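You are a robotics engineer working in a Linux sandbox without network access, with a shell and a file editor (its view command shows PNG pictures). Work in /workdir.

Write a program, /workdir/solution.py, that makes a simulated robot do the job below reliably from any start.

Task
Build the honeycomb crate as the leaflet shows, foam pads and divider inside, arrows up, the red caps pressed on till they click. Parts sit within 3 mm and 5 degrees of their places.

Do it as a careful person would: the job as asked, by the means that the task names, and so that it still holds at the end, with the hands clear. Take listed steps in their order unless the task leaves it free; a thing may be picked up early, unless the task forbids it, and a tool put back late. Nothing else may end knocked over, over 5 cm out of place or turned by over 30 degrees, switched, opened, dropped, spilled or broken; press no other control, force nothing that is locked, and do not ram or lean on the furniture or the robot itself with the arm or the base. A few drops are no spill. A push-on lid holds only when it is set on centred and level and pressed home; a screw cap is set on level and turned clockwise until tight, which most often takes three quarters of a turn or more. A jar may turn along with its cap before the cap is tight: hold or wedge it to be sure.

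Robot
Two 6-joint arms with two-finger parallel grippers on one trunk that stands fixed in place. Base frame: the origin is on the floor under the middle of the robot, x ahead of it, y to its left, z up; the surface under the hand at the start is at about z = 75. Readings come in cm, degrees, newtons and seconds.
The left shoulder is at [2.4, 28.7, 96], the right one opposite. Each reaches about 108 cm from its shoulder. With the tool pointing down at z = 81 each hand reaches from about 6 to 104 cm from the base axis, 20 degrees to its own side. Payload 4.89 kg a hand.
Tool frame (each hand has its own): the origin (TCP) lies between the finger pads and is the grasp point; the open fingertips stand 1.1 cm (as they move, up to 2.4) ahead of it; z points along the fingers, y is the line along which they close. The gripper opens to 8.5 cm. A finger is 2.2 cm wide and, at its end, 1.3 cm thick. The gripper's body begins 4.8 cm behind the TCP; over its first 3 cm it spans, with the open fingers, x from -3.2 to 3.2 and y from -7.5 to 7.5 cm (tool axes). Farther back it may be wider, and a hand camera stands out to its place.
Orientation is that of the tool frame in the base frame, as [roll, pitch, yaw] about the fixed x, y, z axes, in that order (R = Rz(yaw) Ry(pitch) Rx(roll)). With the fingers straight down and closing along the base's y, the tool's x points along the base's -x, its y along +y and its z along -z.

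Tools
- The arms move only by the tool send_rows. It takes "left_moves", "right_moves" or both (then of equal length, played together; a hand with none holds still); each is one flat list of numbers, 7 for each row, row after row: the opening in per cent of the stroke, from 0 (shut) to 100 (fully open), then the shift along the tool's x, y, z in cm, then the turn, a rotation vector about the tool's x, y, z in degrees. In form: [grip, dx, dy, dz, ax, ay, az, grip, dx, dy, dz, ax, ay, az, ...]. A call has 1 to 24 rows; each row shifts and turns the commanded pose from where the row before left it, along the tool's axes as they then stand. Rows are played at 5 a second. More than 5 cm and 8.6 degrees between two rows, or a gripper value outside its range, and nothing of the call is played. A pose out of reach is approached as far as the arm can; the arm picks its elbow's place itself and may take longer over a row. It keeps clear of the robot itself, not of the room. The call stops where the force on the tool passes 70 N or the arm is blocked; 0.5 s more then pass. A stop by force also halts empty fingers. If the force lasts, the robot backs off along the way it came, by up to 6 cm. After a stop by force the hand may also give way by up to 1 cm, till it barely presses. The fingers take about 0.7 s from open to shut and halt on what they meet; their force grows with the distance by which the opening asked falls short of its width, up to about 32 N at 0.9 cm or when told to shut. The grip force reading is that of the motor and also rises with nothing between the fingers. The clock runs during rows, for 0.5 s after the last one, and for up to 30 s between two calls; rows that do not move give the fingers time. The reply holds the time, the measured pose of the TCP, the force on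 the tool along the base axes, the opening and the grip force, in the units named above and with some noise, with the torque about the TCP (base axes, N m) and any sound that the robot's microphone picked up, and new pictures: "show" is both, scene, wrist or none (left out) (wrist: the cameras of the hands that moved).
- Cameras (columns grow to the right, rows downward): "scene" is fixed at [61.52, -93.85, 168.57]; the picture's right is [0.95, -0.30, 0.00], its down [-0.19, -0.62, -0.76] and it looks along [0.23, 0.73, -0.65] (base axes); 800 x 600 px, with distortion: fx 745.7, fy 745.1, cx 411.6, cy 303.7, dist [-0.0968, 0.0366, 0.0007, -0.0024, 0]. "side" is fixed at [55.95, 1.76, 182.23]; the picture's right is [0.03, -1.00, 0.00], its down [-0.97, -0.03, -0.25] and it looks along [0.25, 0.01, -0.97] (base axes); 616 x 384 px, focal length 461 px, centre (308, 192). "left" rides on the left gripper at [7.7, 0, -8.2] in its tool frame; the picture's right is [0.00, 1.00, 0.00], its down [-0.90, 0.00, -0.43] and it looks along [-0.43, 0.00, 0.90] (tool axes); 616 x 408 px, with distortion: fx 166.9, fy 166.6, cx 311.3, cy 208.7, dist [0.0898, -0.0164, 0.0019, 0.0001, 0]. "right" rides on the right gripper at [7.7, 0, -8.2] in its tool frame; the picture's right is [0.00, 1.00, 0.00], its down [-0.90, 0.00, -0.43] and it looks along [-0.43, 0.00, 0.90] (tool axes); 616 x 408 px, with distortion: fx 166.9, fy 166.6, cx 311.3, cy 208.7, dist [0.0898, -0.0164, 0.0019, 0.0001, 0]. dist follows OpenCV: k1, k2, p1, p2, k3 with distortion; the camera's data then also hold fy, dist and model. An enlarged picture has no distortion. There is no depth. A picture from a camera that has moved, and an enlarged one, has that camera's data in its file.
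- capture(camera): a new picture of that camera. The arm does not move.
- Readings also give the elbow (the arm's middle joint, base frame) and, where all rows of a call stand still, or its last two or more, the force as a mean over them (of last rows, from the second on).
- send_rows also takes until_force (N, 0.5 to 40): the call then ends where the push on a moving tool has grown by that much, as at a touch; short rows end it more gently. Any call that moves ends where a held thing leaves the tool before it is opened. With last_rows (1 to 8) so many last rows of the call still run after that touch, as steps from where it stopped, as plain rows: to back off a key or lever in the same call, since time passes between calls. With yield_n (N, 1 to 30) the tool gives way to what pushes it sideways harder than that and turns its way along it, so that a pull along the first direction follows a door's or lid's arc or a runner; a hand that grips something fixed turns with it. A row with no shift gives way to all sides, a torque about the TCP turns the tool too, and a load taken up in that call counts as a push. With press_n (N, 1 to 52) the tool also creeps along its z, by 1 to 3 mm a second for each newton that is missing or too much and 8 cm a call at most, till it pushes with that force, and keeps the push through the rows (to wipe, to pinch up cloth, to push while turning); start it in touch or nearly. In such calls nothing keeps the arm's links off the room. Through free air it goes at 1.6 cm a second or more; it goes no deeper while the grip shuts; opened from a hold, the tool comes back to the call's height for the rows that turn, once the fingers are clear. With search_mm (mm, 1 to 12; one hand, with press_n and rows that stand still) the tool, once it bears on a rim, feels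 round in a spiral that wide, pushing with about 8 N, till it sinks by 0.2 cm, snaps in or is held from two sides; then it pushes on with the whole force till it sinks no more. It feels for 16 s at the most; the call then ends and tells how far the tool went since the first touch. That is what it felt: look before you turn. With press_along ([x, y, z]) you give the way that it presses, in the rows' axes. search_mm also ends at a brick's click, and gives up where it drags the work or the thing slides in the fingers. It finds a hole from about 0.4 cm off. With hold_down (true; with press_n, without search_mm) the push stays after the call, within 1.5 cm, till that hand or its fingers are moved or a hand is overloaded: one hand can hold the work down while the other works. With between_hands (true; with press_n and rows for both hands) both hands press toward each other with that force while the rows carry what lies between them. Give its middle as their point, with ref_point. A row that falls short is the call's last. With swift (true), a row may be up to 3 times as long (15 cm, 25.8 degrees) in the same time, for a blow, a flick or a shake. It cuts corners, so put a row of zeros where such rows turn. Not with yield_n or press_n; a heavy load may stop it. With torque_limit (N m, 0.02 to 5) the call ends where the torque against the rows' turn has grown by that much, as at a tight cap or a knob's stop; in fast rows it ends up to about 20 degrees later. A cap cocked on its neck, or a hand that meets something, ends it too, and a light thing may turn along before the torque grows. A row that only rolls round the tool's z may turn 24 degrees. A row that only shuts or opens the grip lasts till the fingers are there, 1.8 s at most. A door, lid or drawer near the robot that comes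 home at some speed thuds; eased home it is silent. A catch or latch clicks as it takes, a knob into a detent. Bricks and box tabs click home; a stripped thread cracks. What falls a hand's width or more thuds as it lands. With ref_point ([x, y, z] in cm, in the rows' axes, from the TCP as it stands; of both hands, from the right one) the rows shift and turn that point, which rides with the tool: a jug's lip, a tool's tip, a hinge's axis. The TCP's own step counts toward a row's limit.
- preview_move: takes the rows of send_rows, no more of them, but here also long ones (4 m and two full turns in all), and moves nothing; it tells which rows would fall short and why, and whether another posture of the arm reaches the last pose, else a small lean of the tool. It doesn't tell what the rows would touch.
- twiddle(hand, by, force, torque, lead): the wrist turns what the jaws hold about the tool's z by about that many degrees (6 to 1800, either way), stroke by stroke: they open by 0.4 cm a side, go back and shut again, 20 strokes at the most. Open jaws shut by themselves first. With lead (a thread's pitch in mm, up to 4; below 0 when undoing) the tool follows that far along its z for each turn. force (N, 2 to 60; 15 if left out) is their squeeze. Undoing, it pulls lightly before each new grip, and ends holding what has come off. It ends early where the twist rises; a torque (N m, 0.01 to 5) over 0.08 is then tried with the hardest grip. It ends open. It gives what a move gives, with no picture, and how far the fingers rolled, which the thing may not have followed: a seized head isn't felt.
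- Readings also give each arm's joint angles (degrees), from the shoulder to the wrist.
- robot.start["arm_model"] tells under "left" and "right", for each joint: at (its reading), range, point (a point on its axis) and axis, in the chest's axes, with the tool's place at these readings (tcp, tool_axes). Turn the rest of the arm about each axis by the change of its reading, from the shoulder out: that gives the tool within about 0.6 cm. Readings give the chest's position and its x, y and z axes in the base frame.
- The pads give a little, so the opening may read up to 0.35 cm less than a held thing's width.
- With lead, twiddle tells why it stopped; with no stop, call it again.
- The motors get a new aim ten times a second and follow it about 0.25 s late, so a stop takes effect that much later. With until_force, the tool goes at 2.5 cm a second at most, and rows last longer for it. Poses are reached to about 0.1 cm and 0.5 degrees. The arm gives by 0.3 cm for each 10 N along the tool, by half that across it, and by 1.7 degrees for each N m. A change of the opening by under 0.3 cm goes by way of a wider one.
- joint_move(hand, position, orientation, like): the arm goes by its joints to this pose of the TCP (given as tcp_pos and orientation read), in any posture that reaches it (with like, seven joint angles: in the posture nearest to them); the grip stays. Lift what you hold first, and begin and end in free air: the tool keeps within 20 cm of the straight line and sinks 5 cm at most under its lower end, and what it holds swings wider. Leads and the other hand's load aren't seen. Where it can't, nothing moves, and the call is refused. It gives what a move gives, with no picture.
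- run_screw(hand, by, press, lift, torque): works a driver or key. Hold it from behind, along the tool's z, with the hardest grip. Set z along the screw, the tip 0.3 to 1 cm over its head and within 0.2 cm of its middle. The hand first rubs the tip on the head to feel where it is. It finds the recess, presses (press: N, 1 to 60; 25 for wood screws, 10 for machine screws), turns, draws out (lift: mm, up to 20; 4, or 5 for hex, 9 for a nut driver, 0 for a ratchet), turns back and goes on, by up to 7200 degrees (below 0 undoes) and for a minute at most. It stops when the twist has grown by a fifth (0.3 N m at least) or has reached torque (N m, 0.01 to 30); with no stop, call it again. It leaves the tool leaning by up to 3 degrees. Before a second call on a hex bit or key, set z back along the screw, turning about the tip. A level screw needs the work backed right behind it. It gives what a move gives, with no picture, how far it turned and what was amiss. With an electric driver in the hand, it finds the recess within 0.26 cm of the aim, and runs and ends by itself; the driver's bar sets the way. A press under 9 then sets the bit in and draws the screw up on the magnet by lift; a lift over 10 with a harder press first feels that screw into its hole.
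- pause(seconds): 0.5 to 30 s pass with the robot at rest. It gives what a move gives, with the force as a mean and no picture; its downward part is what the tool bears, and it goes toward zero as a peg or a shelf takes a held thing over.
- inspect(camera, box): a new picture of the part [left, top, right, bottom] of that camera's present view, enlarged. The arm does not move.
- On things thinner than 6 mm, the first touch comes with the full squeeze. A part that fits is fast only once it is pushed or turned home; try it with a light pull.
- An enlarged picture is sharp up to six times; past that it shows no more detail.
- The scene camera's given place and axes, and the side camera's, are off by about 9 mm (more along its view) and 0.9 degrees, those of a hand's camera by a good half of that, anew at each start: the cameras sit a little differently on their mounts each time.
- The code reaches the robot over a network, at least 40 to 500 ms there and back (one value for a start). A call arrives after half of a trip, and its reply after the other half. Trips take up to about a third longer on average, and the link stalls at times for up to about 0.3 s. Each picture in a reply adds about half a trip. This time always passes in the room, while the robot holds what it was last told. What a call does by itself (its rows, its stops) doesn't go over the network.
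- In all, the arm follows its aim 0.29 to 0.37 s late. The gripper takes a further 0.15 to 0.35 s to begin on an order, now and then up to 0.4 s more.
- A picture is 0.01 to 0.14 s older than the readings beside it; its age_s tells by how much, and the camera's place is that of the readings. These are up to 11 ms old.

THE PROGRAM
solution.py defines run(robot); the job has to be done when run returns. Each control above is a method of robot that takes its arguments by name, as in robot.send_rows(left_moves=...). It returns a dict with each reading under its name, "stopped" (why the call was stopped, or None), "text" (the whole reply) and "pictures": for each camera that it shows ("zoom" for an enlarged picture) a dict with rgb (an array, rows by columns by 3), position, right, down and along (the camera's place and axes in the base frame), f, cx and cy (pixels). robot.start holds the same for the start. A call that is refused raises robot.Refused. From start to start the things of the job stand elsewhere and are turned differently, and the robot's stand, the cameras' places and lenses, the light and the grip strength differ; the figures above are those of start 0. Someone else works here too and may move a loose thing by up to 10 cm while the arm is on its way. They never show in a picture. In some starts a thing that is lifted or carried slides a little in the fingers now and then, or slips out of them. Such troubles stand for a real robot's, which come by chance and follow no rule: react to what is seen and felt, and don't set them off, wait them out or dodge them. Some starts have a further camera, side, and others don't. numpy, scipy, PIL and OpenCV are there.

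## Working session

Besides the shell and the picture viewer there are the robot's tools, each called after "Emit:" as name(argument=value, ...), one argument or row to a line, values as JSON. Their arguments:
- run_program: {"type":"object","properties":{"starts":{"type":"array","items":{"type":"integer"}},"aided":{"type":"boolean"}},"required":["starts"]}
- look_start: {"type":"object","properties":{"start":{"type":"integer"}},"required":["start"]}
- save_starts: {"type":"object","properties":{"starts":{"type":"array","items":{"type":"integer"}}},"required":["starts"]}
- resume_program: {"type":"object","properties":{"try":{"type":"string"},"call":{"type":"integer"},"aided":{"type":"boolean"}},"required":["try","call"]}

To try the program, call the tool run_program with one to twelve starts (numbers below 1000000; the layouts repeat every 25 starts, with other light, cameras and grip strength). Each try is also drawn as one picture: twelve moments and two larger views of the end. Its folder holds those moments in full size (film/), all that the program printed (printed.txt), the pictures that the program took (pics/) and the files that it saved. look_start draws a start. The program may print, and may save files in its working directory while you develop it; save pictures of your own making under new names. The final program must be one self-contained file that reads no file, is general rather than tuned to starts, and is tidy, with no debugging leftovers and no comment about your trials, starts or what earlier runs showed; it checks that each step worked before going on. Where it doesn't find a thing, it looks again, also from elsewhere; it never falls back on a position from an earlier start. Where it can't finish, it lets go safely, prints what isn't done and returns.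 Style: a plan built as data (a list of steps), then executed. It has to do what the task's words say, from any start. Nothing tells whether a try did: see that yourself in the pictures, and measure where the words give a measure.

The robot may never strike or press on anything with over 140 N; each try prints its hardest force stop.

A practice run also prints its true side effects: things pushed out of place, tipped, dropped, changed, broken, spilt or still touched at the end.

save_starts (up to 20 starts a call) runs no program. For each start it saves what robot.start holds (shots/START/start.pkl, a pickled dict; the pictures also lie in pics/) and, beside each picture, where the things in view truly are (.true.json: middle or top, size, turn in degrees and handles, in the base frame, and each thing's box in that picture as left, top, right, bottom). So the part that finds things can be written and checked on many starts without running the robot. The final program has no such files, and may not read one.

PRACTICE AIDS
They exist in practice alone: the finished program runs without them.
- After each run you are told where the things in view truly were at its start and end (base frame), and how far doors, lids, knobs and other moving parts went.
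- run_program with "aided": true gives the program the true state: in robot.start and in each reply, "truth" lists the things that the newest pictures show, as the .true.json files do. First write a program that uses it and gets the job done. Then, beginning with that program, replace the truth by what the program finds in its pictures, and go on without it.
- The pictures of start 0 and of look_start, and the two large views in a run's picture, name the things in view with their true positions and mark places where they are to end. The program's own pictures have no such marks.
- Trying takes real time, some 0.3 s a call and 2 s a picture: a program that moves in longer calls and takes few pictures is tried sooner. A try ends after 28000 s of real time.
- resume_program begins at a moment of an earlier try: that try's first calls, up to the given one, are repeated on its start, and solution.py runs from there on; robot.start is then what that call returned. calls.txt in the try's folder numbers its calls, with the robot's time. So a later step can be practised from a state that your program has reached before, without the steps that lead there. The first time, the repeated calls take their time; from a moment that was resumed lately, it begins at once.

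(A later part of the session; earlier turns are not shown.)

```bash
cd /workdir && ls -la src dev && wc -l src/* && cat src/a_geometry.py src/b_parts.py
```

```text
dev:
total 96
drwxr-xr-x 2 agent agent 4096 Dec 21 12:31 .
drwxr-xr-x 9 agent agent 4096 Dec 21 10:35 ..
-rwxr-xr-x 1 agent agent  221 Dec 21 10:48 build.sh
-rw-r--r-- 1 agent agent  293 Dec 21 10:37 cams0.pkl
-rw-r--r-- 1 agent agent  310 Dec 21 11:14 ed.py
-rw-r--r-- 1 agent agent 2246 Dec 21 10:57 fake.py
-rw-r--r-- 1 agent agent 2367 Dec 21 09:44 kin.py
-rwxr-xr-x 1 agent agent  358 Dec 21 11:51 lg.sh
-rw-r--r-- 1 agent agent 3388 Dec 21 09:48 lib0.py
-rw-r--r-- 1 agent agent 3843 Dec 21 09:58 lib1.py
-rw-r--r-- 1 agent agent 2341 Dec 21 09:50 meas1.py
-rw-r--r-- 1 agent agent 6758 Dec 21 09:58 mech1.py
-rw-r--r-- 1 agent agent 7495 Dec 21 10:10 mech2.py
-rw-r--r-- 1 agent agent  540 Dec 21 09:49 mont.py
-rw-r--r-- 1 agent agent 1218 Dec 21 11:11 rec.py
-rw-r--r-- 1 agent agent 1169 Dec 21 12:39 res.py
-rw-r--r-- 1 agent agent 4418 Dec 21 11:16 t.py
-rw-r--r-- 1 agent agent 3465 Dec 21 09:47 vis0.py
-rw-r--r-- 1 agent agent 6106 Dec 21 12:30 wrap.py
-rw-r--r-- 1 agent agent 1242 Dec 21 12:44 x1.py

src:
total 112
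drwxr-xr-x 2 agent agent  4096 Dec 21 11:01 .
drwxr-xr-x 9 agent agent  4096 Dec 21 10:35 ..
-rw-r--r-- 1 agent agent  5825 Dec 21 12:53 a_geometry.py
-rw-r--r-- 1 agent agent  9989 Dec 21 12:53 b_parts.py
-rw-r--r-- 1 agent agent 17667 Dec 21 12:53 c_vision.py
-rw-r--r-- 1 agent agent  8750 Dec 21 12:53 d_hands.py
-rw-r--r-- 1 agent agent  4617 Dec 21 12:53 e_grips.py
-rw-r--r-- 1 agent agent 18216 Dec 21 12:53 f_cell.py
-rw-r--r-- 1 agent agent  3424 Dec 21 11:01 g_choice.py
-rw-r--r-- 1 agent agent 13051 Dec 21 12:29 h_builder.py
-rw-r--r-- 1 agent agent  1640 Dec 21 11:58 i_plan.py
  162 src/a_geometry.py
  209 src/b_parts.py
  355 src/c_vision.py
  191 src/d_hands.py
   96 src/e_grips.py
  359 src/f_cell.py
   68 src/g_choice.py
  273 src/h_builder.py
   41 src/i_plan.py
 1754 total
"""Builds the honeycomb crate: pads, posts, divider, walls, lid and caps, in the leaflet's order.

The parts are found by fitting their drawn shapes to the pictures of the hand cameras, which are
first calibrated on the crate's base. Lengths are in cm, angles in degrees, forces in N.
"""
import itertools
import math
from dataclasses import dataclass, field
from functools import cached_property

import cv2
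import numpy as np
from scipy.ndimage import gaussian_filter1d
from scipy.optimize import least_squares
from scipy.spatial import ConvexHull
from scipy.spatial.transform import Rotation

RANDOM = np.random.default_rng(0)
UP = np.array([0.0, 0.0, 1.0])
SIGNS = list(itertools.product((1, -1), repeat=2))


class Trouble(Exception):
    """Something did not go as planned; the message says what."""


# ---------------------------------------------------------------- frames and boxes

def twist(steps):
    """Frames from rows of a shift and a rotation vector."""
    steps = np.asarray(steps, float)
    out = np.tile(np.eye(4), steps.shape[:-1] + (1, 1))
    out[..., :3, 3] = steps[..., :3]
    turns = Rotation.from_rotvec(steps[..., 3:].reshape(-1, 3), degrees=True)
    out[..., :3, :3] = turns.as_matrix().reshape(out[..., :3, :3].shape)
    return out


def shift(x=0.0, y=0.0, z=0.0):
    return twist([x, y, z, 0, 0, 0])


def turn(x=0.0, y=0.0, z=0.0):
    return twist([0, 0, 0, x, y, z])


def inv(frames):
    return np.linalg.inv(frames)


def apply(frame, points):
    return np.asarray(points, float) @ frame[:3, :3].T + frame[:3, 3]


def rotation_vector(frame):
    return Rotation.from_matrix(frame[:3, :3]).as_rotvec(degrees=True)


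def difference(a, b):
    """How far, and by what angle, two frames differ."""
    return np.linalg.norm(a[:3, 3] - b[:3, 3]), np.linalg.norm(rotation_vector(inv(a) @ b))


def between(a, b, step, angle):
    """Evenly spaced frames after a, up to and including b."""
    length, swing = difference(a, b)
    count = max(1, math.ceil(max(length / step, swing / angle)))
    share = np.arange(1, count + 1)[:, None] / count
    out = a @ twist(share * np.r_[0, 0, 0, rotation_vector(inv(a) @ b)])
    out[:, :3, 3] = a[:3, 3] + share * (b[:3, 3] - a[:3, 3])
    return out


def midway(a, b):
    out = a @ turn(*rotation_vector(inv(a) @ b) / 2)
    out[:3, 3] = (a[:3, 3] + b[:3, 3]) / 2
    return out


def lifted(heights):
    return twist(np.outer(heights, (0, 0, 1, 0, 0, 0)))


def spun(count):
    """So many even turns about z."""
    return twist(np.outer(np.arange(count) * 360 / count, (0, 0, 0, 0, 0, 1)))


def unit(vectors):
    return vectors / np.maximum(np.linalg.norm(vectors, axis=-1, keepdims=True), 1e-9)


def tilt_of(frame):
    return math.degrees(math.acos(np.clip(frame[2, 2], -1, 1)))


def heading(vector):
    return math.degrees(math.atan2(vector[1], vector[0]))


def leaning(azimuth, tilt):
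    """The tool pointing down and leaning toward azimuth, with its camera on the low side."""
    return turn(z=azimuth) @ turn(y=180 - tilt)


@dataclass
class Boxes:
    """Oriented boxes: their frames and half sizes."""
    frames: np.ndarray
    half: np.ndarray

    @staticmethod
    def spanning(*spans):
        """Boxes along the axes, each given as x0, x1, y0, y1, z0, z1."""
        spans = np.array(spans, float).reshape(-1, 3, 2)
        middles = np.c_[spans.mean(2), np.zeros((len(spans), 3))]
        return Boxes(twist(middles), np.abs(spans[..., 1] - spans[..., 0]) / 2)

    @staticmethod
    def join(groups):
        return Boxes(np.concatenate([group.frames for group in groups], -3),
                     np.concatenate([group.half for group in groups]))

    def at(self, poses):
        return Boxes(poses[..., None, :, :] @ self.frames, self.half)

    def corners(self):
        signs = np.array(list(itertools.product((1, -1), repeat=3)))
        local = self.half[:, None] * signs
        return (local @ self.frames[:, :3, :3].swapaxes(1, 2) + self.frames[:, None, :3, 3])

    def gaps(self, other, far=5.0):
        """For each pose of these boxes, a lower bound of their distance from the others."""
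        frames = self.frames.reshape(-1, len(self.half), 4, 4)
        extent = np.einsum('pbij,bj->pbi', np.abs(frames[..., :3, :3]), self.half)
        other_extent = np.einsum('bij,bj->bi', np.abs(other.frames[:, :3, :3]), other.half)
        apart = np.abs(frames[:, :, None, :3, 3] - other.frames[:, :3, 3])
        pose, i, j = np.nonzero((apart - extent[:, :, None] - other_extent).max(-1) < far)
        a, b = frames[pose, i], other.frames[j]
        axes_a, axes_b = a[:, :3, :3].swapaxes(1, 2), b[:, :3, :3].swapaxes(1, 2)
        crossed = np.cross(axes_a[:, :, None], axes_b[:, None]).reshape(-1, 9, 3)
        axes = np.concatenate([axes_a, axes_b, unit(crossed)], 1)
        gap = np.abs(axes @ (b[:, :3, 3:] - a[:, :3, 3:]))
        gap -= np.abs(axes @ a[:, :3, :3]) @ self.half[i][..., None]
        gap -= np.abs(axes @ b[:, :3, :3]) @ other.half[j][..., None]
        gap[np.linalg.norm(axes, axis=2) < 0.5] = -np.inf
        out = np.full(len(frames), far)
        np.minimum.at(out, pose, gap.max((1, 2), initial=-np.inf))
        return out

    def first_hits(self, eye, rays, grow=0.0):
        """In how many of its own lengths each ray from the eye meets a box."""
        nearest = np.full(len(rays), np.inf)
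        for frame, half in zip(self.frames, self.half + grow):
            start = (eye - frame[:3, 3]) @ frame[:3, :3]
            along = frame[:3, :3].T @ rays.T + 1e-12
            one, two = (-half - start)[:, None] / along, (half - start)[:, None] / along
            enter, leave = np.minimum(one, two).max(0), np.maximum(one, two).min(0)
            nearest = np.where((0 < enter) & (enter < leave), np.minimum(nearest, enter), nearest)
        return nearest


# ---------------------------------------------------------------- the kit

DECK_HEIGHT = 5.3           # top of the base above the bench
HOLDER_HEIGHT = 0.8         # the rack's and the post holder's floor above the bench
PEG_X, PEG_Y = 10.5, 7.2    # the pegs, from the middle of the base
PEG_HEIGHT = 2.4
RAIL_HEIGHT = 1.6
WALL_HEIGHT = 9.95
PIN_TOP = 12.7
LID_THICKNESS = 1.5
PAD_OFFSET = 3.7


def block(x0, x1, y0, y1, z0, z1):
    return list(itertools.product((x0, x1), (y0, y1), (z0, z1)))


def barrel(*rings, sides=24):
    """A round body from rings of radius and height."""
    angles = np.arange(sides) * 2 * math.pi / sides
    return [(r * math.cos(a), r * math.sin(a), z) for r, z in rings for a in angles]


def outline(corners, normal):
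    """The lines of a figure that is drawn on a face."""
    return [(a, b, normal) for a, b in zip(corners, corners[1:] + corners[:1])]


def square(x, y, half, z):
    return [(x + i * half, y + j * half, z) for i, j in ((1, 1), (-1, 1), (-1, -1), (1, -1))]


class Shape:
    """A kind of part: points on its edges and faces to see it by, and boxes to keep clear of."""

    def __init__(self, name, colour, bodies, solids, spacing, lines=(), turns=2):
        self.name, self.colour, self.turns = name, colour, turns
        self.solids = Boxes.spanning(*solids)
        self.hulls = [ConvexHull(np.array(body, float)) for body in bodies]
        self.vertices = np.concatenate([hull.points for hull in self.hulls])
        low, high = self.vertices.min(0), self.vertices.max(0)
        self.middle, self.size = (low + high) / 2, high - low
        self.radius = np.linalg.norm(self.size) / 2
        edges = [edge for hull in self.hulls for edge in self.edges_of(hull)]
        edges += [(np.array(a), np.array(b), normal, normal, True) for a, b, normal in lines]
        samples = []
        for a, b, left, right, sharp in edges:
            count = max(1, round(np.linalg.norm(b - a) / spacing))
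            samples += [np.r_[a + (b - a) * (i + 0.5) / count, unit(b - a), left, right, sharp]
                        for i in range(count)]
        samples = RANDOM.permutation(samples)
        self.points, self.along, self.left, self.right = np.split(samples[:, :12], 4, axis=1)
        self.sharp = samples[:, 12] > 0
        self.coats = [self.coat(colour, 56)]
        self.halo = None        # points around a bright part, where the pictures are darker
        self.proof = 0.78, 0.5  # the shares of edges and colour by which it is surely known

    @staticmethod
    def edges_of(hull):
        for face, neighbours in enumerate(hull.neighbors):
            for other in neighbours[neighbours > face]:
                left, right = hull.equations[[face, other], :3]
                if left @ right < 0.9999:
                    a, b = hull.points[np.intersect1d(*hull.simplices[[face, other]])]
                    yield a, b, left, right, left @ right < 0.4

    def coat(self, colour, count, weight=lambda at, normal: 1):
        """A colour, with points on the faces that have it, and their normals."""
        corners = np.concatenate([hull.points[hull.simplices] for hull in self.hulls])
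        normals = np.concatenate([hull.equations[:, :3] for hull in self.hulls])
        sides = corners[:, 1:] - corners[:, :1]
        area = np.linalg.norm(np.cross(sides[:, 0], sides[:, 1]), axis=1)
        area *= weight(corners.mean(1), normals)
        faces = np.searchsorted(area.cumsum(), (np.arange(count) + 0.5) / count * area.sum())
        points = np.einsum('nk,nkj->nj', RANDOM.dirichlet((1, 1, 1), count), corners[faces])
        return colour, points, normals[faces]

    def alike(self, pose):
        """The pose and those that look the same."""
        return pose @ spun(self.turns)

    def tipped(self, pose, x=0, y=0):
        """The pose turned about the part's middle."""
        return pose @ shift(*self.middle) @ turn(x, y) @ shift(*-self.middle)

    def distances(self, poses, pose):
        """How far the part's corners are, at each of the poses, from where they are at one."""
        corners = np.c_[self.solids.corners()[0], np.ones(8)].T
        return np.min([np.linalg.norm((poses - same)[:, :3] @ corners, axis=1).max(1)
                       for same in self.alike(pose)], axis=0)

    def hides(self, eye, points):
        """Which of its own points the shape hides from an eye given in its own frame."""
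        hidden = np.zeros(len(points), bool)
        for hull in self.hulls:
            normals, offsets = hull.equations[:, :3], hull.equations[:, 3] + 0.02
            rate = (points - eye) @ normals.T + 1e-12
            cross = -(normals @ eye + offsets) / rate
            enter = np.where(rate < 0, cross, 0).max(1)
            hidden |= enter < np.where(rate > 0, cross, 1).min(1).clip(max=1)
        return hidden


def make_base():
    pegs = [(x * PEG_X - 0.54, x * PEG_X + 0.54, y * PEG_Y - 0.54, y * PEG_Y + 0.54, 0, 2.0)
            for x, y in SIGNS]
    rails = [(-7, 7, 0.57 * side, 0.86 * side, 0, RAIL_HEIGHT) for side in (1, -1)]
    bodies = [block(-12.5, 12.5, -9.2, 9.2, -0.02, 0)]
    bodies += [block(*rail[:5], 1.25) + block(-7, 7, 0.94 * rail[3], *rail[3:]) for rail in rails]
    bodies += [block(*peg) + square(x * PEG_X, y * PEG_Y, 0.32, PEG_HEIGHT)
               for peg, (x, y) in zip(pegs, SIGNS)]
    solids = [(-12.5, 12.5, -9.2, 9.2, -DECK_HEIGHT, 0), (-14, 14, -10.7, 10.7, -DECK_HEIGHT, -3)]
    solids += rails + [peg[:5] + (PEG_HEIGHT,) for peg in pegs]
    shape = Shape('base', 'card', bodies, solids, 0.6)
    shape.coats = [shape.coat('card', 32, lambda at, normal: (at[:, 2] < 0.1) * normal[:, 2] > 0)]
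    return shape


def make_post():
    """Its channels open toward +x and +y."""
    core = (-1, 1, -1, 1, 0, WALL_HEIGHT)
    bodies = [block(*core), barrel((0.5, WALL_HEIGHT), (0.5, 12.2), (0.28, PIN_TOP), sides=16)]
    for side in (1, -1):
        section = [(0.6, 0), (0.85, 0), (0.85, WALL_HEIGHT), (0.78, WALL_HEIGHT), (0.6, 9.35)]
        flange = [(out, side * across, z) for out in (1, 2.1) for across, z in section]
        bodies += [flange, [(y, x, z) for x, y, z in flange]]
    solids = [core, (-0.5, 0.5, -0.5, 0.5, WALL_HEIGHT, PIN_TOP),
              (1, 2.1, -0.85, 0.85, 0, WALL_HEIGHT), (-0.85, 0.85, 1, 2.1, 0, WALL_HEIGHT)]
    return Shape('post', 'blue', bodies, solids, 0.6, turns=1)


def arrows():
    """The lines of the sign that is printed on both faces of a wall."""
    half = [(0.28, 3.7), (0.28, 6.35), (0.88, 6.35)]
    arrow = [*half, (0, 8.15), *[(-x, z) for x, z in half[::-1]]]
    figures = [[(x + aside, z) for x, z in arrow] for aside in (1.1, -1.1)]
    figures += [[(2.08, 2.8), (2.08, 3.33), (-2.08, 3.33), (-2.08, 2.8)]]
    return [line for figure in figures for side in (1, -1)
            for line in outline([(x, 0.5 * side, z) for x, z in figure], (0, side, 0))]


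def make_board(name, colour, length, height, lines=()):
    span = (-length / 2, length / 2, -0.5, 0.5, 0, height)
    shape = Shape(name, 'card', [block(*span)], [span], 0.5, lines)
    shape.coats = [shape.coat(colour, 28, lambda at, normal: np.abs(normal[:, 1])),
                   shape.coat('card', 28, lambda at, normal: 1 - np.abs(normal[:, 1]))]
    shape.proof = 0.86, 0.5
    return shape


def make_lid():
    plate = (-12.5, 12.5, -9.2, 9.2, 0, LID_THICKNESS)
    handle = (-6, 6, -2, 2, LID_THICKNESS, 4.5)
    holes = [line for x, y in SIGNS
             for line in outline(square(x * PEG_X, y * PEG_Y, 0.62, LID_THICKNESS), UP)]
    return Shape('lid', 'card', [block(*plate), block(*handle)], [plate, handle], 0.6, holes)


def make_pad():
    plan = [(6.83, 2.4), (7.69, 2.12), (7.98, 1.25)]
    rings = [(0.1, 0.0), (0.0, 0.4), (0.0, 1.6), (0.09, 1.95)]
    body = [(i * (x - inset), j * (y - inset), z)
            for x, y in plan for inset, z in rings for i, j in SIGNS]
    shape = Shape('pad', 'pale', [body], [(-8, 8, -2.4, 2.4, 0, 2)], 0.4)
    shape.coats = [shape.coat('pale', 24, lambda at, normal: np.abs(normal[:, 2]))]
    shape.halo = np.array([(x, y, 1) for x in range(-7, 8, 2) for y in (3.8, -3.8)]
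                          + [(x, y, 1) for x in (9.4, -9.4) for y in (-1.5, 0, 1.5)])
    shape.sharp[:], shape.proof = False, (0.62, 0.85)
    return shape


def make_cap():
    body = barrel((1.39, 0), (1.39, 1.7), (1.25, 1.8))
    hole = outline(barrel((0.58, 0), sides=12), -UP)
    return Shape('cap', 'red', [body], [(-1.3, 1.3, -1.3, 1.3, 0, 1.8)], 0.25, hole, turns=24)


BASE, POST, LID, PAD, CAP = make_base(), make_post(), make_lid(), make_pad(), make_cap()
DIVIDER = make_board('divider', 'pale', 19.6, 8.5)
LONG_WALL = make_board('long wall', 'card', 18.9, WALL_HEIGHT, arrows())
SHORT_WALL = make_board('short wall', 'card', 12.3, WALL_HEIGHT, arrows())
BOARDS = (DIVIDER, LONG_WALL, SHORT_WALL)


# ---------------------------------------------------------------- the robot's body

CAMERA = shift(7.7, 0, -8.2) @ turn(y=-25.47) @ turn(z=90)


def fingertip(opening):
    """How far the fingertips stand ahead of the TCP."""
    return math.sqrt(5.7 ** 2 - (opening / 2 - 0.6) ** 2) - 3.3


def gripper_boxes(opening):
    face, tip = opening / 2, fingertip(opening)
    swing = math.degrees(math.asin((face - 0.6) / 5.7))
    finger = Boxes.join([
        Boxes.spanning((-1.1, 1.1, face, face + 0.72, tip - 3.75, tip),
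                       (-0.9, 0.9, face, face + 1.3, tip - 3.75, tip - 0.9),
                       (-1.4, 1.4, face, face + 3.1, tip - 5.0, tip - 3.35),
                       (-1.4, 1.4, 4.3, 7.5, -9, -3.4)),
        Boxes.spanning((-1.8, 1.8, -0.5, 0.6, 0, 6)).at(shift(0, 1.32, -7.2) @ turn(x=-swing))])
    body = Boxes.spanning((-2, 2, -3.4, 3.4, -5.9, -4.8), (-3.2, 3.2, -4.3, 4.3, -8, -5.9),
                          (-3.7, 3.7, -3.7, 3.7, -29, -8), (-5.6, 0, -2, 2, -12.3, -8.1))
    housing = Boxes.spanning((-2.3, 2.3, -1.3, 1.3, -3.2, -0.2)).at(CAMERA)
    return Boxes.join([finger, finger.at(turn(z=180)), body, housing])
```

```bash
cd /workdir && cat src/c_vision.py
```

```text
# ---------------------------------------------------------------- pictures

DIRECTIONS = 8              # edges are sorted by so many directions
COARSE = 4                  # pixels to a cell of the map of what is in the way


@dataclass
class Camera:
    """A hand camera: how it sits on its mount, and the colour that it gives to grey."""
    error: np.ndarray = field(default_factory=lambda: np.zeros(6))
    balance: np.ndarray = field(default_factory=lambda: np.ones(3, np.float32))

    def adapt(self, rgb):
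        pixels = rgb.reshape(-1, 3).astype(np.float32)
        high, low = pixels.max(1), pixels.min(1)
        grey = np.median(pixels[(high > 50) & (high < 235) & (low > 0.68 * high)], axis=0)
        self.balance = grey.mean() / grey


class View:
    """An undistorted picture, with the pose of the hand that took it."""

    def __init__(self, picture, camera, tool, body):
        self.camera, self.tool, self.body = camera, tool, body
        self.rgb = picture['rgb'].astype(np.float32) * camera.balance / 255
        self.focal, self.centre = float(picture['f']), (float(picture['cx']), float(picture['cy']))
        self.size = self.rgb.shape[1::-1]
        self.colours, self.distances = {}, {}

    @property
    def pose(self):
        return self.tool @ CAMERA @ twist(self.camera.error)

    def project(self, points, pose=None):
        local = apply(inv(self.pose if pose is None else pose), points)
        return local[:, :2] / np.maximum(local[:, 2:], 0.1) * self.focal + self.centre

    @cached_property
    def tones(self):
        return cv2.GaussianBlur(self.rgb, (0, 0), 0.8)

    @cached_property
    def slopes(self):
        eased = np.sqrt(self.tones + 0.01)
        return [cv2.Sobel(eased, cv2.CV_32F, *order) / 8 for order in ((1, 0), (0, 1))]

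    @cached_property
    def faint(self):
        """The weakest slope that counts as an edge rather than as grain."""
        return max(0.004, 3.5 * float(np.percentile(np.hypot(*self.slopes).mean(2), 30)))

    def colour(self, name):
        if name not in self.colours:
            smooth = cv2.GaussianBlur(self.rgb, (0, 0), 1.0)
            hue, strength, value = cv2.split(cv2.cvtColor(smooth, cv2.COLOR_RGB2HSV))
            self.colours[name] = {
                'card': (hue > 13) & (hue < 56) & (strength > 0.3),
                'red': ((hue < 13) | (hue > 335)) & (strength > 0.4) & (value > 0.08),
                'blue': (hue > 195) & (hue < 270) & (strength > 0.22),
                'pale': (strength < 0.55) & (value > 0.12)}[name]
        return self.colours[name]

    def edge_distances(self, colour):
        """For each direction, how far each pixel is from an edge that borders on the colour."""
        if colour not in self.distances:
            dx, dy = self.slopes
            channel = (dx ** 2 + dy ** 2).argmax(2)[..., None]
            dx, dy = (np.take_along_axis(d, channel, 2)[..., 0] for d in (dx, dy))
            scale = 100 / self.faint
            edges = cv2.Canny((dx * scale).astype(np.int16), (dy * scale).astype(np.int16),
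                              100, 180, L2gradient=True) > 0
            edges &= cv2.dilate(self.colour(colour).astype(np.uint8), np.ones((7, 7))) > 0
            direction = np.arctan2(dx, -dy) * DIRECTIONS / math.pi
            maps = []
            for index in range(DIRECTIONS):
                off = np.abs((direction - index + DIRECTIONS / 2) % DIRECTIONS - DIRECTIONS / 2)
                maps.append(cv2.distanceTransform((~(edges & (off < 1))).astype(np.uint8),
                                                  cv2.DIST_L2, 5))
            self.distances[colour] = np.array(maps).clip(max=1000)
        return self.distances[colour]

    def free_depth(self, others):
        """How far the camera sees, pixel by pixel, before the robot or the other boxes."""
        columns, rows = (math.ceil(length / COARSE) for length in self.size)
        pixels = (np.mgrid[:rows, :columns].reshape(2, -1).T[:, ::-1] + 0.5) * COARSE
        rays = np.c_[(pixels - self.centre) / self.focal, np.ones(len(pixels))]
        boxes = Boxes.join([self.body, *others]).at(inv(self.pose))
        depth = boxes.first_hits(np.zeros(3), rays).clip(max=1e4).reshape(rows, columns)
        depth = cv2.erode(depth.astype(np.float32), np.ones((3, 3)))
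        depth = depth.repeat(COARSE, 0).repeat(COARSE, 1)[:self.size[1], :self.size[0]]
        return np.pad(depth[4:-4, 4:-4], 4, constant_values=-1)

    def nearest_edges(self, pixels, normals, reach):
        """The offset along each normal of the likeliest edge within reach, or nan."""
        steps = np.arange(-reach - 2, reach + 2.1, 0.5)
        profile = 0
        for aside in (-2, -1, 0, 1, 2):
            start = pixels + aside * normals[:, ::-1] * (1, -1)
            spots = (start[:, None] + normals[:, None] * steps[:, None]).astype(np.float32)
            profile = profile + cv2.remap(self.tones, spots, None, cv2.INTER_LINEAR,
                                          borderMode=cv2.BORDER_REPLICATE) / 5
        slope = gaussian_filter1d(profile, 1.0, axis=1, order=1) ** 2
        slope = np.sqrt((slope / (profile.mean(1, keepdims=True) + 0.01)).mean(2))
        before, here, after = slope[:, :-2], slope[:, 1:-1], slope[:, 2:]
        peak = (here >= before) & (here > after) & (here > 0.6 * self.faint)
        peak &= np.abs(steps[1:-1]) <= reach
        merit = peak * np.sqrt(here) * np.exp(-(steps[1:-1] / reach) ** 2)
        best = np.arange(len(pixels)), merit.argmax(1)
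        bend = np.minimum(before[best] - 2 * here[best] + after[best], -1e-9)
        offset = steps[1:-1][best[1]] + 0.25 * (before[best] - after[best]) / bend
        return np.where(peak[best], offset, np.nan)


# ---------------------------------------------------------------- fitting shapes to pictures

@dataclass
class Fit:
    shape: Shape
    pose: np.ndarray
    count: int              # points on edges that are in view
    edges: float            # share of these that the pictures show
    colour: float           # share of the surface in view that has the right colour

    def merit(self):
        """How much in the pictures speaks for this pose."""
        return self.count * (self.edges - 0.5 + 0.5 * (self.colour - 0.7))

    def beats(self, other, margin):
        return self.merit() - other.merit() > margin * (self.count + other.count) / 2

    @property
    def good(self):
        return self.edges > 0.55 and self.colour > 0.45

    @property
    def sure(self):
        return self.edges > self.shape.proof[0] and self.colour > self.shape.proof[1]


class Matcher:
    """Compares poses of one shape with some views, in which the other boxes may hide it."""

    def __init__(self, shape, views, others=()):
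        self.shape, self.views = shape, views
        self.depths = [view.free_depth(others) for view in views]

    @staticmethod
    def turned(local, vectors):
        rows = local[:, :3, :3].swapaxes(0, 1).reshape(-1, 3)
        return (rows @ vectors.T.astype(np.float32)).reshape(3, len(local), len(vectors))

    def sight(self, view, free, local, points):
        """Pixel numbers, rays and visibility of the points, for each pose in the camera's frame."""
        x, y, z = self.turned(local, points) + local[:, :3, 3].T[..., None]
        depth = np.maximum(z, 1)
        x, y = x / depth, y / depth
        u, v = ((slope * view.focal + (centre + 0.5)).clip(0, size - 1).astype(np.int32)
                for slope, centre, size in zip((x, y), view.centre, view.size))
        pixel = v * view.size[0] + u
        return pixel, (x, y, depth), (z > 1) & (depth < free.take(pixel) + 0.5)

    @staticmethod
    def facing(local, points, normals):
        eyes = -np.einsum('nji,nj->ni', local[:, :3, :3], local[:, :3, 3])
        return eyes @ normals.T.astype(np.float32) > (points * normals).sum(1, dtype=np.float32)

    def contours(self, local, some):
        shape = self.shape
        left = self.facing(local, shape.points[some], shape.left[some])
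        right = self.facing(local, shape.points[some], shape.right[some])
        return (left ^ right) | (left & right & shape.sharp[some])

    def colour_share(self, poses):
        shape, right, count = self.shape, 0.0, 2.0
        for view, free in zip(self.views, self.depths):
            local = (inv(view.pose) @ poses).astype(np.float32)
            for colour, points, normals in shape.coats:
                pixel, _, seen = self.sight(view, free, local, points)
                seen &= self.facing(local, points, normals)
                right = right + (seen & view.colour(colour).take(pixel)).sum(1)
                count = count + seen.sum(1)
            if shape.halo is not None:
                blue = view.tones[..., 2]
                own = (seen * blue.take(pixel)).sum(1) / (seen.sum(1) + 1e-6)
                pixel, _, seen = self.sight(view, free, local, shape.halo)
                seen &= own[:, None] > 0
                right = right + (seen & (blue.take(pixel) < 0.85 * own[:, None])).sum(1)
                count = count + seen.sum(1)
        return right / count

    def edge_share(self, poses, tolerance, some):
        shape, near, count = self.shape, 0.0, 1e-6
        for view, free in zip(self.views, self.depths):
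            local = (inv(view.pose) @ poses).astype(np.float32)
            pixel, (x, y, z), seen = self.sight(view, free, local, shape.points[some])
            contour = self.contours(local, some)
            seen &= contour
            dx, dy, dz = self.turned(local, shape.along[some])
            direction = np.rint(np.arctan2(dy - y * dz, dx - x * dz) * (DIRECTIONS / math.pi))
            layer = direction.astype(np.int32) & (DIRECTIONS - 1)
            off = view.edge_distances(shape.colour).take(layer * free.size + pixel)
            near = near + (seen / (1 + (off / (1 + float(tolerance) * view.focal / z)) ** 2)).sum(1)
            count = count + 0.15 * contour.sum(1) + 0.85 * seen.sum(1)
        return near / count

    def rate(self, poses, tolerance, some=slice(400)):
        batches = np.array_split(poses, 1 + len(poses) // 300)
        return np.concatenate([self.edge_share(batch, tolerance, some)
                               + 0.5 * self.colour_share(batch) for batch in batches])

    def search(self, pose, pivot, spread, tries=1500):
        """The best rated pose within the spread of shifts and turns about the pivot frame."""
        spread = np.asarray(spread, float)
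        grain = np.r_[1, 1, 1, np.full(3, 57 / self.shape.radius)] * (spread > 0)
        free = spread > 0
        first = np.clip((np.prod(spread[free] / grain[free]) / tries) ** (1 / free.sum()), 0.08, 1)

        def poses(steps):
            return pivot @ twist(steps) @ inv(pivot) @ pose

        flock = RANDOM.uniform(-1, 1, (tries, 6)) * spread
        flock[:tries // 5] *= RANDOM.uniform(0, 0.3, (tries // 5, 1))
        for tolerance in np.geomspace(first, 0.03, 7):
            order = np.argsort(-self.rate(poses(flock), tolerance))
            flock = flock[order[:40]]
            a, b, c = (flock[RANDOM.integers(len(flock), size=240)] for _ in range(3))
            jitter = RANDOM.normal(size=a.shape) * RANDOM.uniform(0, 1, (240, 1)) * tolerance
            young = a + RANDOM.uniform(0, 0.7, (240, 1)) * (b - c) + jitter * grain
            flock = np.r_[flock, young.clip(-spread, spread)]
        return poses(flock[0])

    def matches(self, view, free, pose, reach):
        """The shape's points in view, the edges found for them and the normals of these."""
        shape = self.shape
        local = (inv(view.pose) @ pose)[None].astype(np.float32)
        seen = self.sight(view, free, local, shape.points)[2][0] & self.contours(local, ...)[0]
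        seen[seen] = ~shape.hides(inv(local[0])[:3, 3], shape.points[seen])
        points = shape.points[seen]
        pixels = view.project(apply(pose, points))
        along = view.project(apply(pose, points + 0.05 * shape.along[seen])) - pixels
        normals = unit(along)[:, ::-1] * (1, -1)
        offsets = view.nearest_edges(pixels, normals, reach) if len(points) else np.zeros(0)
        found = np.isfinite(offsets)
        edges = pixels + normals * offsets[:, None]
        return points[found], edges[found], normals[found], len(points)

    def all_matches(self, pose, reach):
        return [self.matches(view, free, pose, reach)
                for view, free in zip(self.views, self.depths)]

    def misfit(self, matches, pose, cameras=None):
        cameras = cameras or [view.pose for view in self.views]
        return np.concatenate([((view.project(apply(pose, points), camera) - edges) * normals
                                ).sum(1) for view, camera, (points, edges, normals, _)
                               in zip(self.views, cameras, matches)])

    def polish(self, pose, pivot, spread):
        """Moves the pose onto the nearest edges, to a fraction of a pixel."""
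        spread = np.asarray(spread, float)
        basis = np.diag(spread)[spread > 0]

        def moved(amounts):
            return pivot @ twist(amounts @ basis) @ inv(pivot) @ pose

        amounts = np.zeros(len(basis))
        for reach in (4, 3, 2):
            matches = self.all_matches(moved(amounts), reach)
            amounts = least_squares(lambda a: np.r_[self.misfit(matches, moved(a)), a], amounts,
                                    loss='cauchy', f_scale=reach / 3, max_nfev=8).x
        return self.judge(moved(amounts))

    def judge(self, pose):
        matches = self.all_matches(pose, 2)
        close = np.abs(self.misfit(matches, pose)) < 1.6
        count = 4 + sum(match[3] for match in matches)
        return Fit(self.shape, pose, count, close.sum() / count,
                   float(self.colour_share(pose[None])[0]))

    def fit(self, pose, spread, pivot=None, tries=1500):
        """The pose near the given one that the views show; by default it turns on the spot."""
        if pivot is None:
            pivot = shift(*apply(pose, self.shape.middle))
        return self.polish(self.search(pose, pivot, spread, tries), pivot, spread)

    def shortlist(self, seeds, tolerance, count):
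        """The most promising of many poses, the best first."""
        share = np.concatenate([self.colour_share(batch)
                                for batch in np.array_split(seeds, 1 + len(seeds) // 1000)])
        seeds = seeds[np.argsort(-share)[:min(30000, (share > 0.45).sum())]]
        return seeds[np.argsort(-self.rate(seeds, tolerance, slice(120)))[:count]]

    def breed(self, seeds):
        """Lets each of many rough poses climb toward a better one; the best come first."""
        grain = np.r_[1, 1, 1, np.full(3, 57 / self.shape.radius)]
        middle = shift(*self.shape.middle)
        for tolerance in (0.7, 0.55, 0.4, 0.3, 0.22, 0.16) if len(seeds) else ():
            steps = RANDOM.normal(size=(len(seeds), 12, 6)) * grain * tolerance
            steps[:, 0] = 0
            young = seeds[:, None] @ middle @ twist(steps) @ inv(middle)
            rates = self.rate(young.reshape(-1, 4, 4), tolerance, slice(160)).reshape(-1, 12)
            order = np.argsort(-rates.max(1))[:max(100, len(seeds) // 2)]
            seeds = young[order, rates.argmax(1)[order]]
        return seeds

    def discover(self, seeds, spread, count):
        """Fits from the first seeds that lie well apart and from look-alikes, the best first."""
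        fits = []
        while len(seeds) and len(fits) < count:
            fits.append(self.fit(seeds[0], spread, tries=500))
            apart = self.shape.distances(seeds, seeds[0]) > max(spread[:2])
            seeds = seeds[apart & (self.shape.distances(seeds, fits[-1].pose) > 1.2)]
        best = max(fits, key=Fit.merit, default=None)
        if best and best.good:
            fits += self.look_alikes(best.pose)
        return sorted(fits, key=Fit.merit, reverse=True)

    def look_alikes(self, pose):
        """Fits of the poses that share most of their edges with the given one."""
        shape, play = self.shape, (0.3, 0.3, 0.3, 3, 3, 3)
        if shape is POST:
            return [self.fit(other, (0.4, 0.4, 0, 0, 0, 6), pose, 300)
                    for other in pose @ spun(4)[1:]]
        fits = []
        if shape in (PAD, *BOARDS):
            fits += [self.fit(pose, (5, 0.2, 0, 0, 0, 2), pose, 500)]
        if shape in (CAP, LONG_WALL, SHORT_WALL):
            fits += [self.fit(shape.tipped(pose, 180), play, tries=300)]
        return fits


def calibrate(camera, views, base):
    """Finds how the camera sits on its hand from views of the base; returns the base's fit."""
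    matchers = [Matcher(BASE, [view]) for view in views]
    fits = [matcher.fit(base, (2.5, 2.5, 2.5, 0, 0, 3), tries=3000) for matcher in matchers]
    fits = [matcher.polish(fit.pose, base, (1, 1, 1, 1, 1, 1))
            for matcher, fit in zip(matchers, fits)]
    matches = [matcher.all_matches(fit.pose, 2)[0] for matcher, fit in zip(matchers, fits)]
    together = Matcher(BASE, views)

    def placed(values):
        return base @ twist([*values[6:9], 0, 0, values[9]])

    def misfit(values):
        cameras = [view.tool @ CAMERA @ twist(values[:6]) for view in views]
        return np.r_[together.misfit(matches, placed(values), cameras), 0.2 * values[:6]]

    values = np.r_[camera.error, np.zeros(4)]
    for reach in (6, 3, 2, 2):
        values = least_squares(misfit, values, loss='cauchy', f_scale=reach / 2).x
        camera.error = values[:6]
        together = Matcher(BASE, views)
        matches = together.all_matches(placed(values), max(2, reach / 2))
    return together.judge(placed(values))
```

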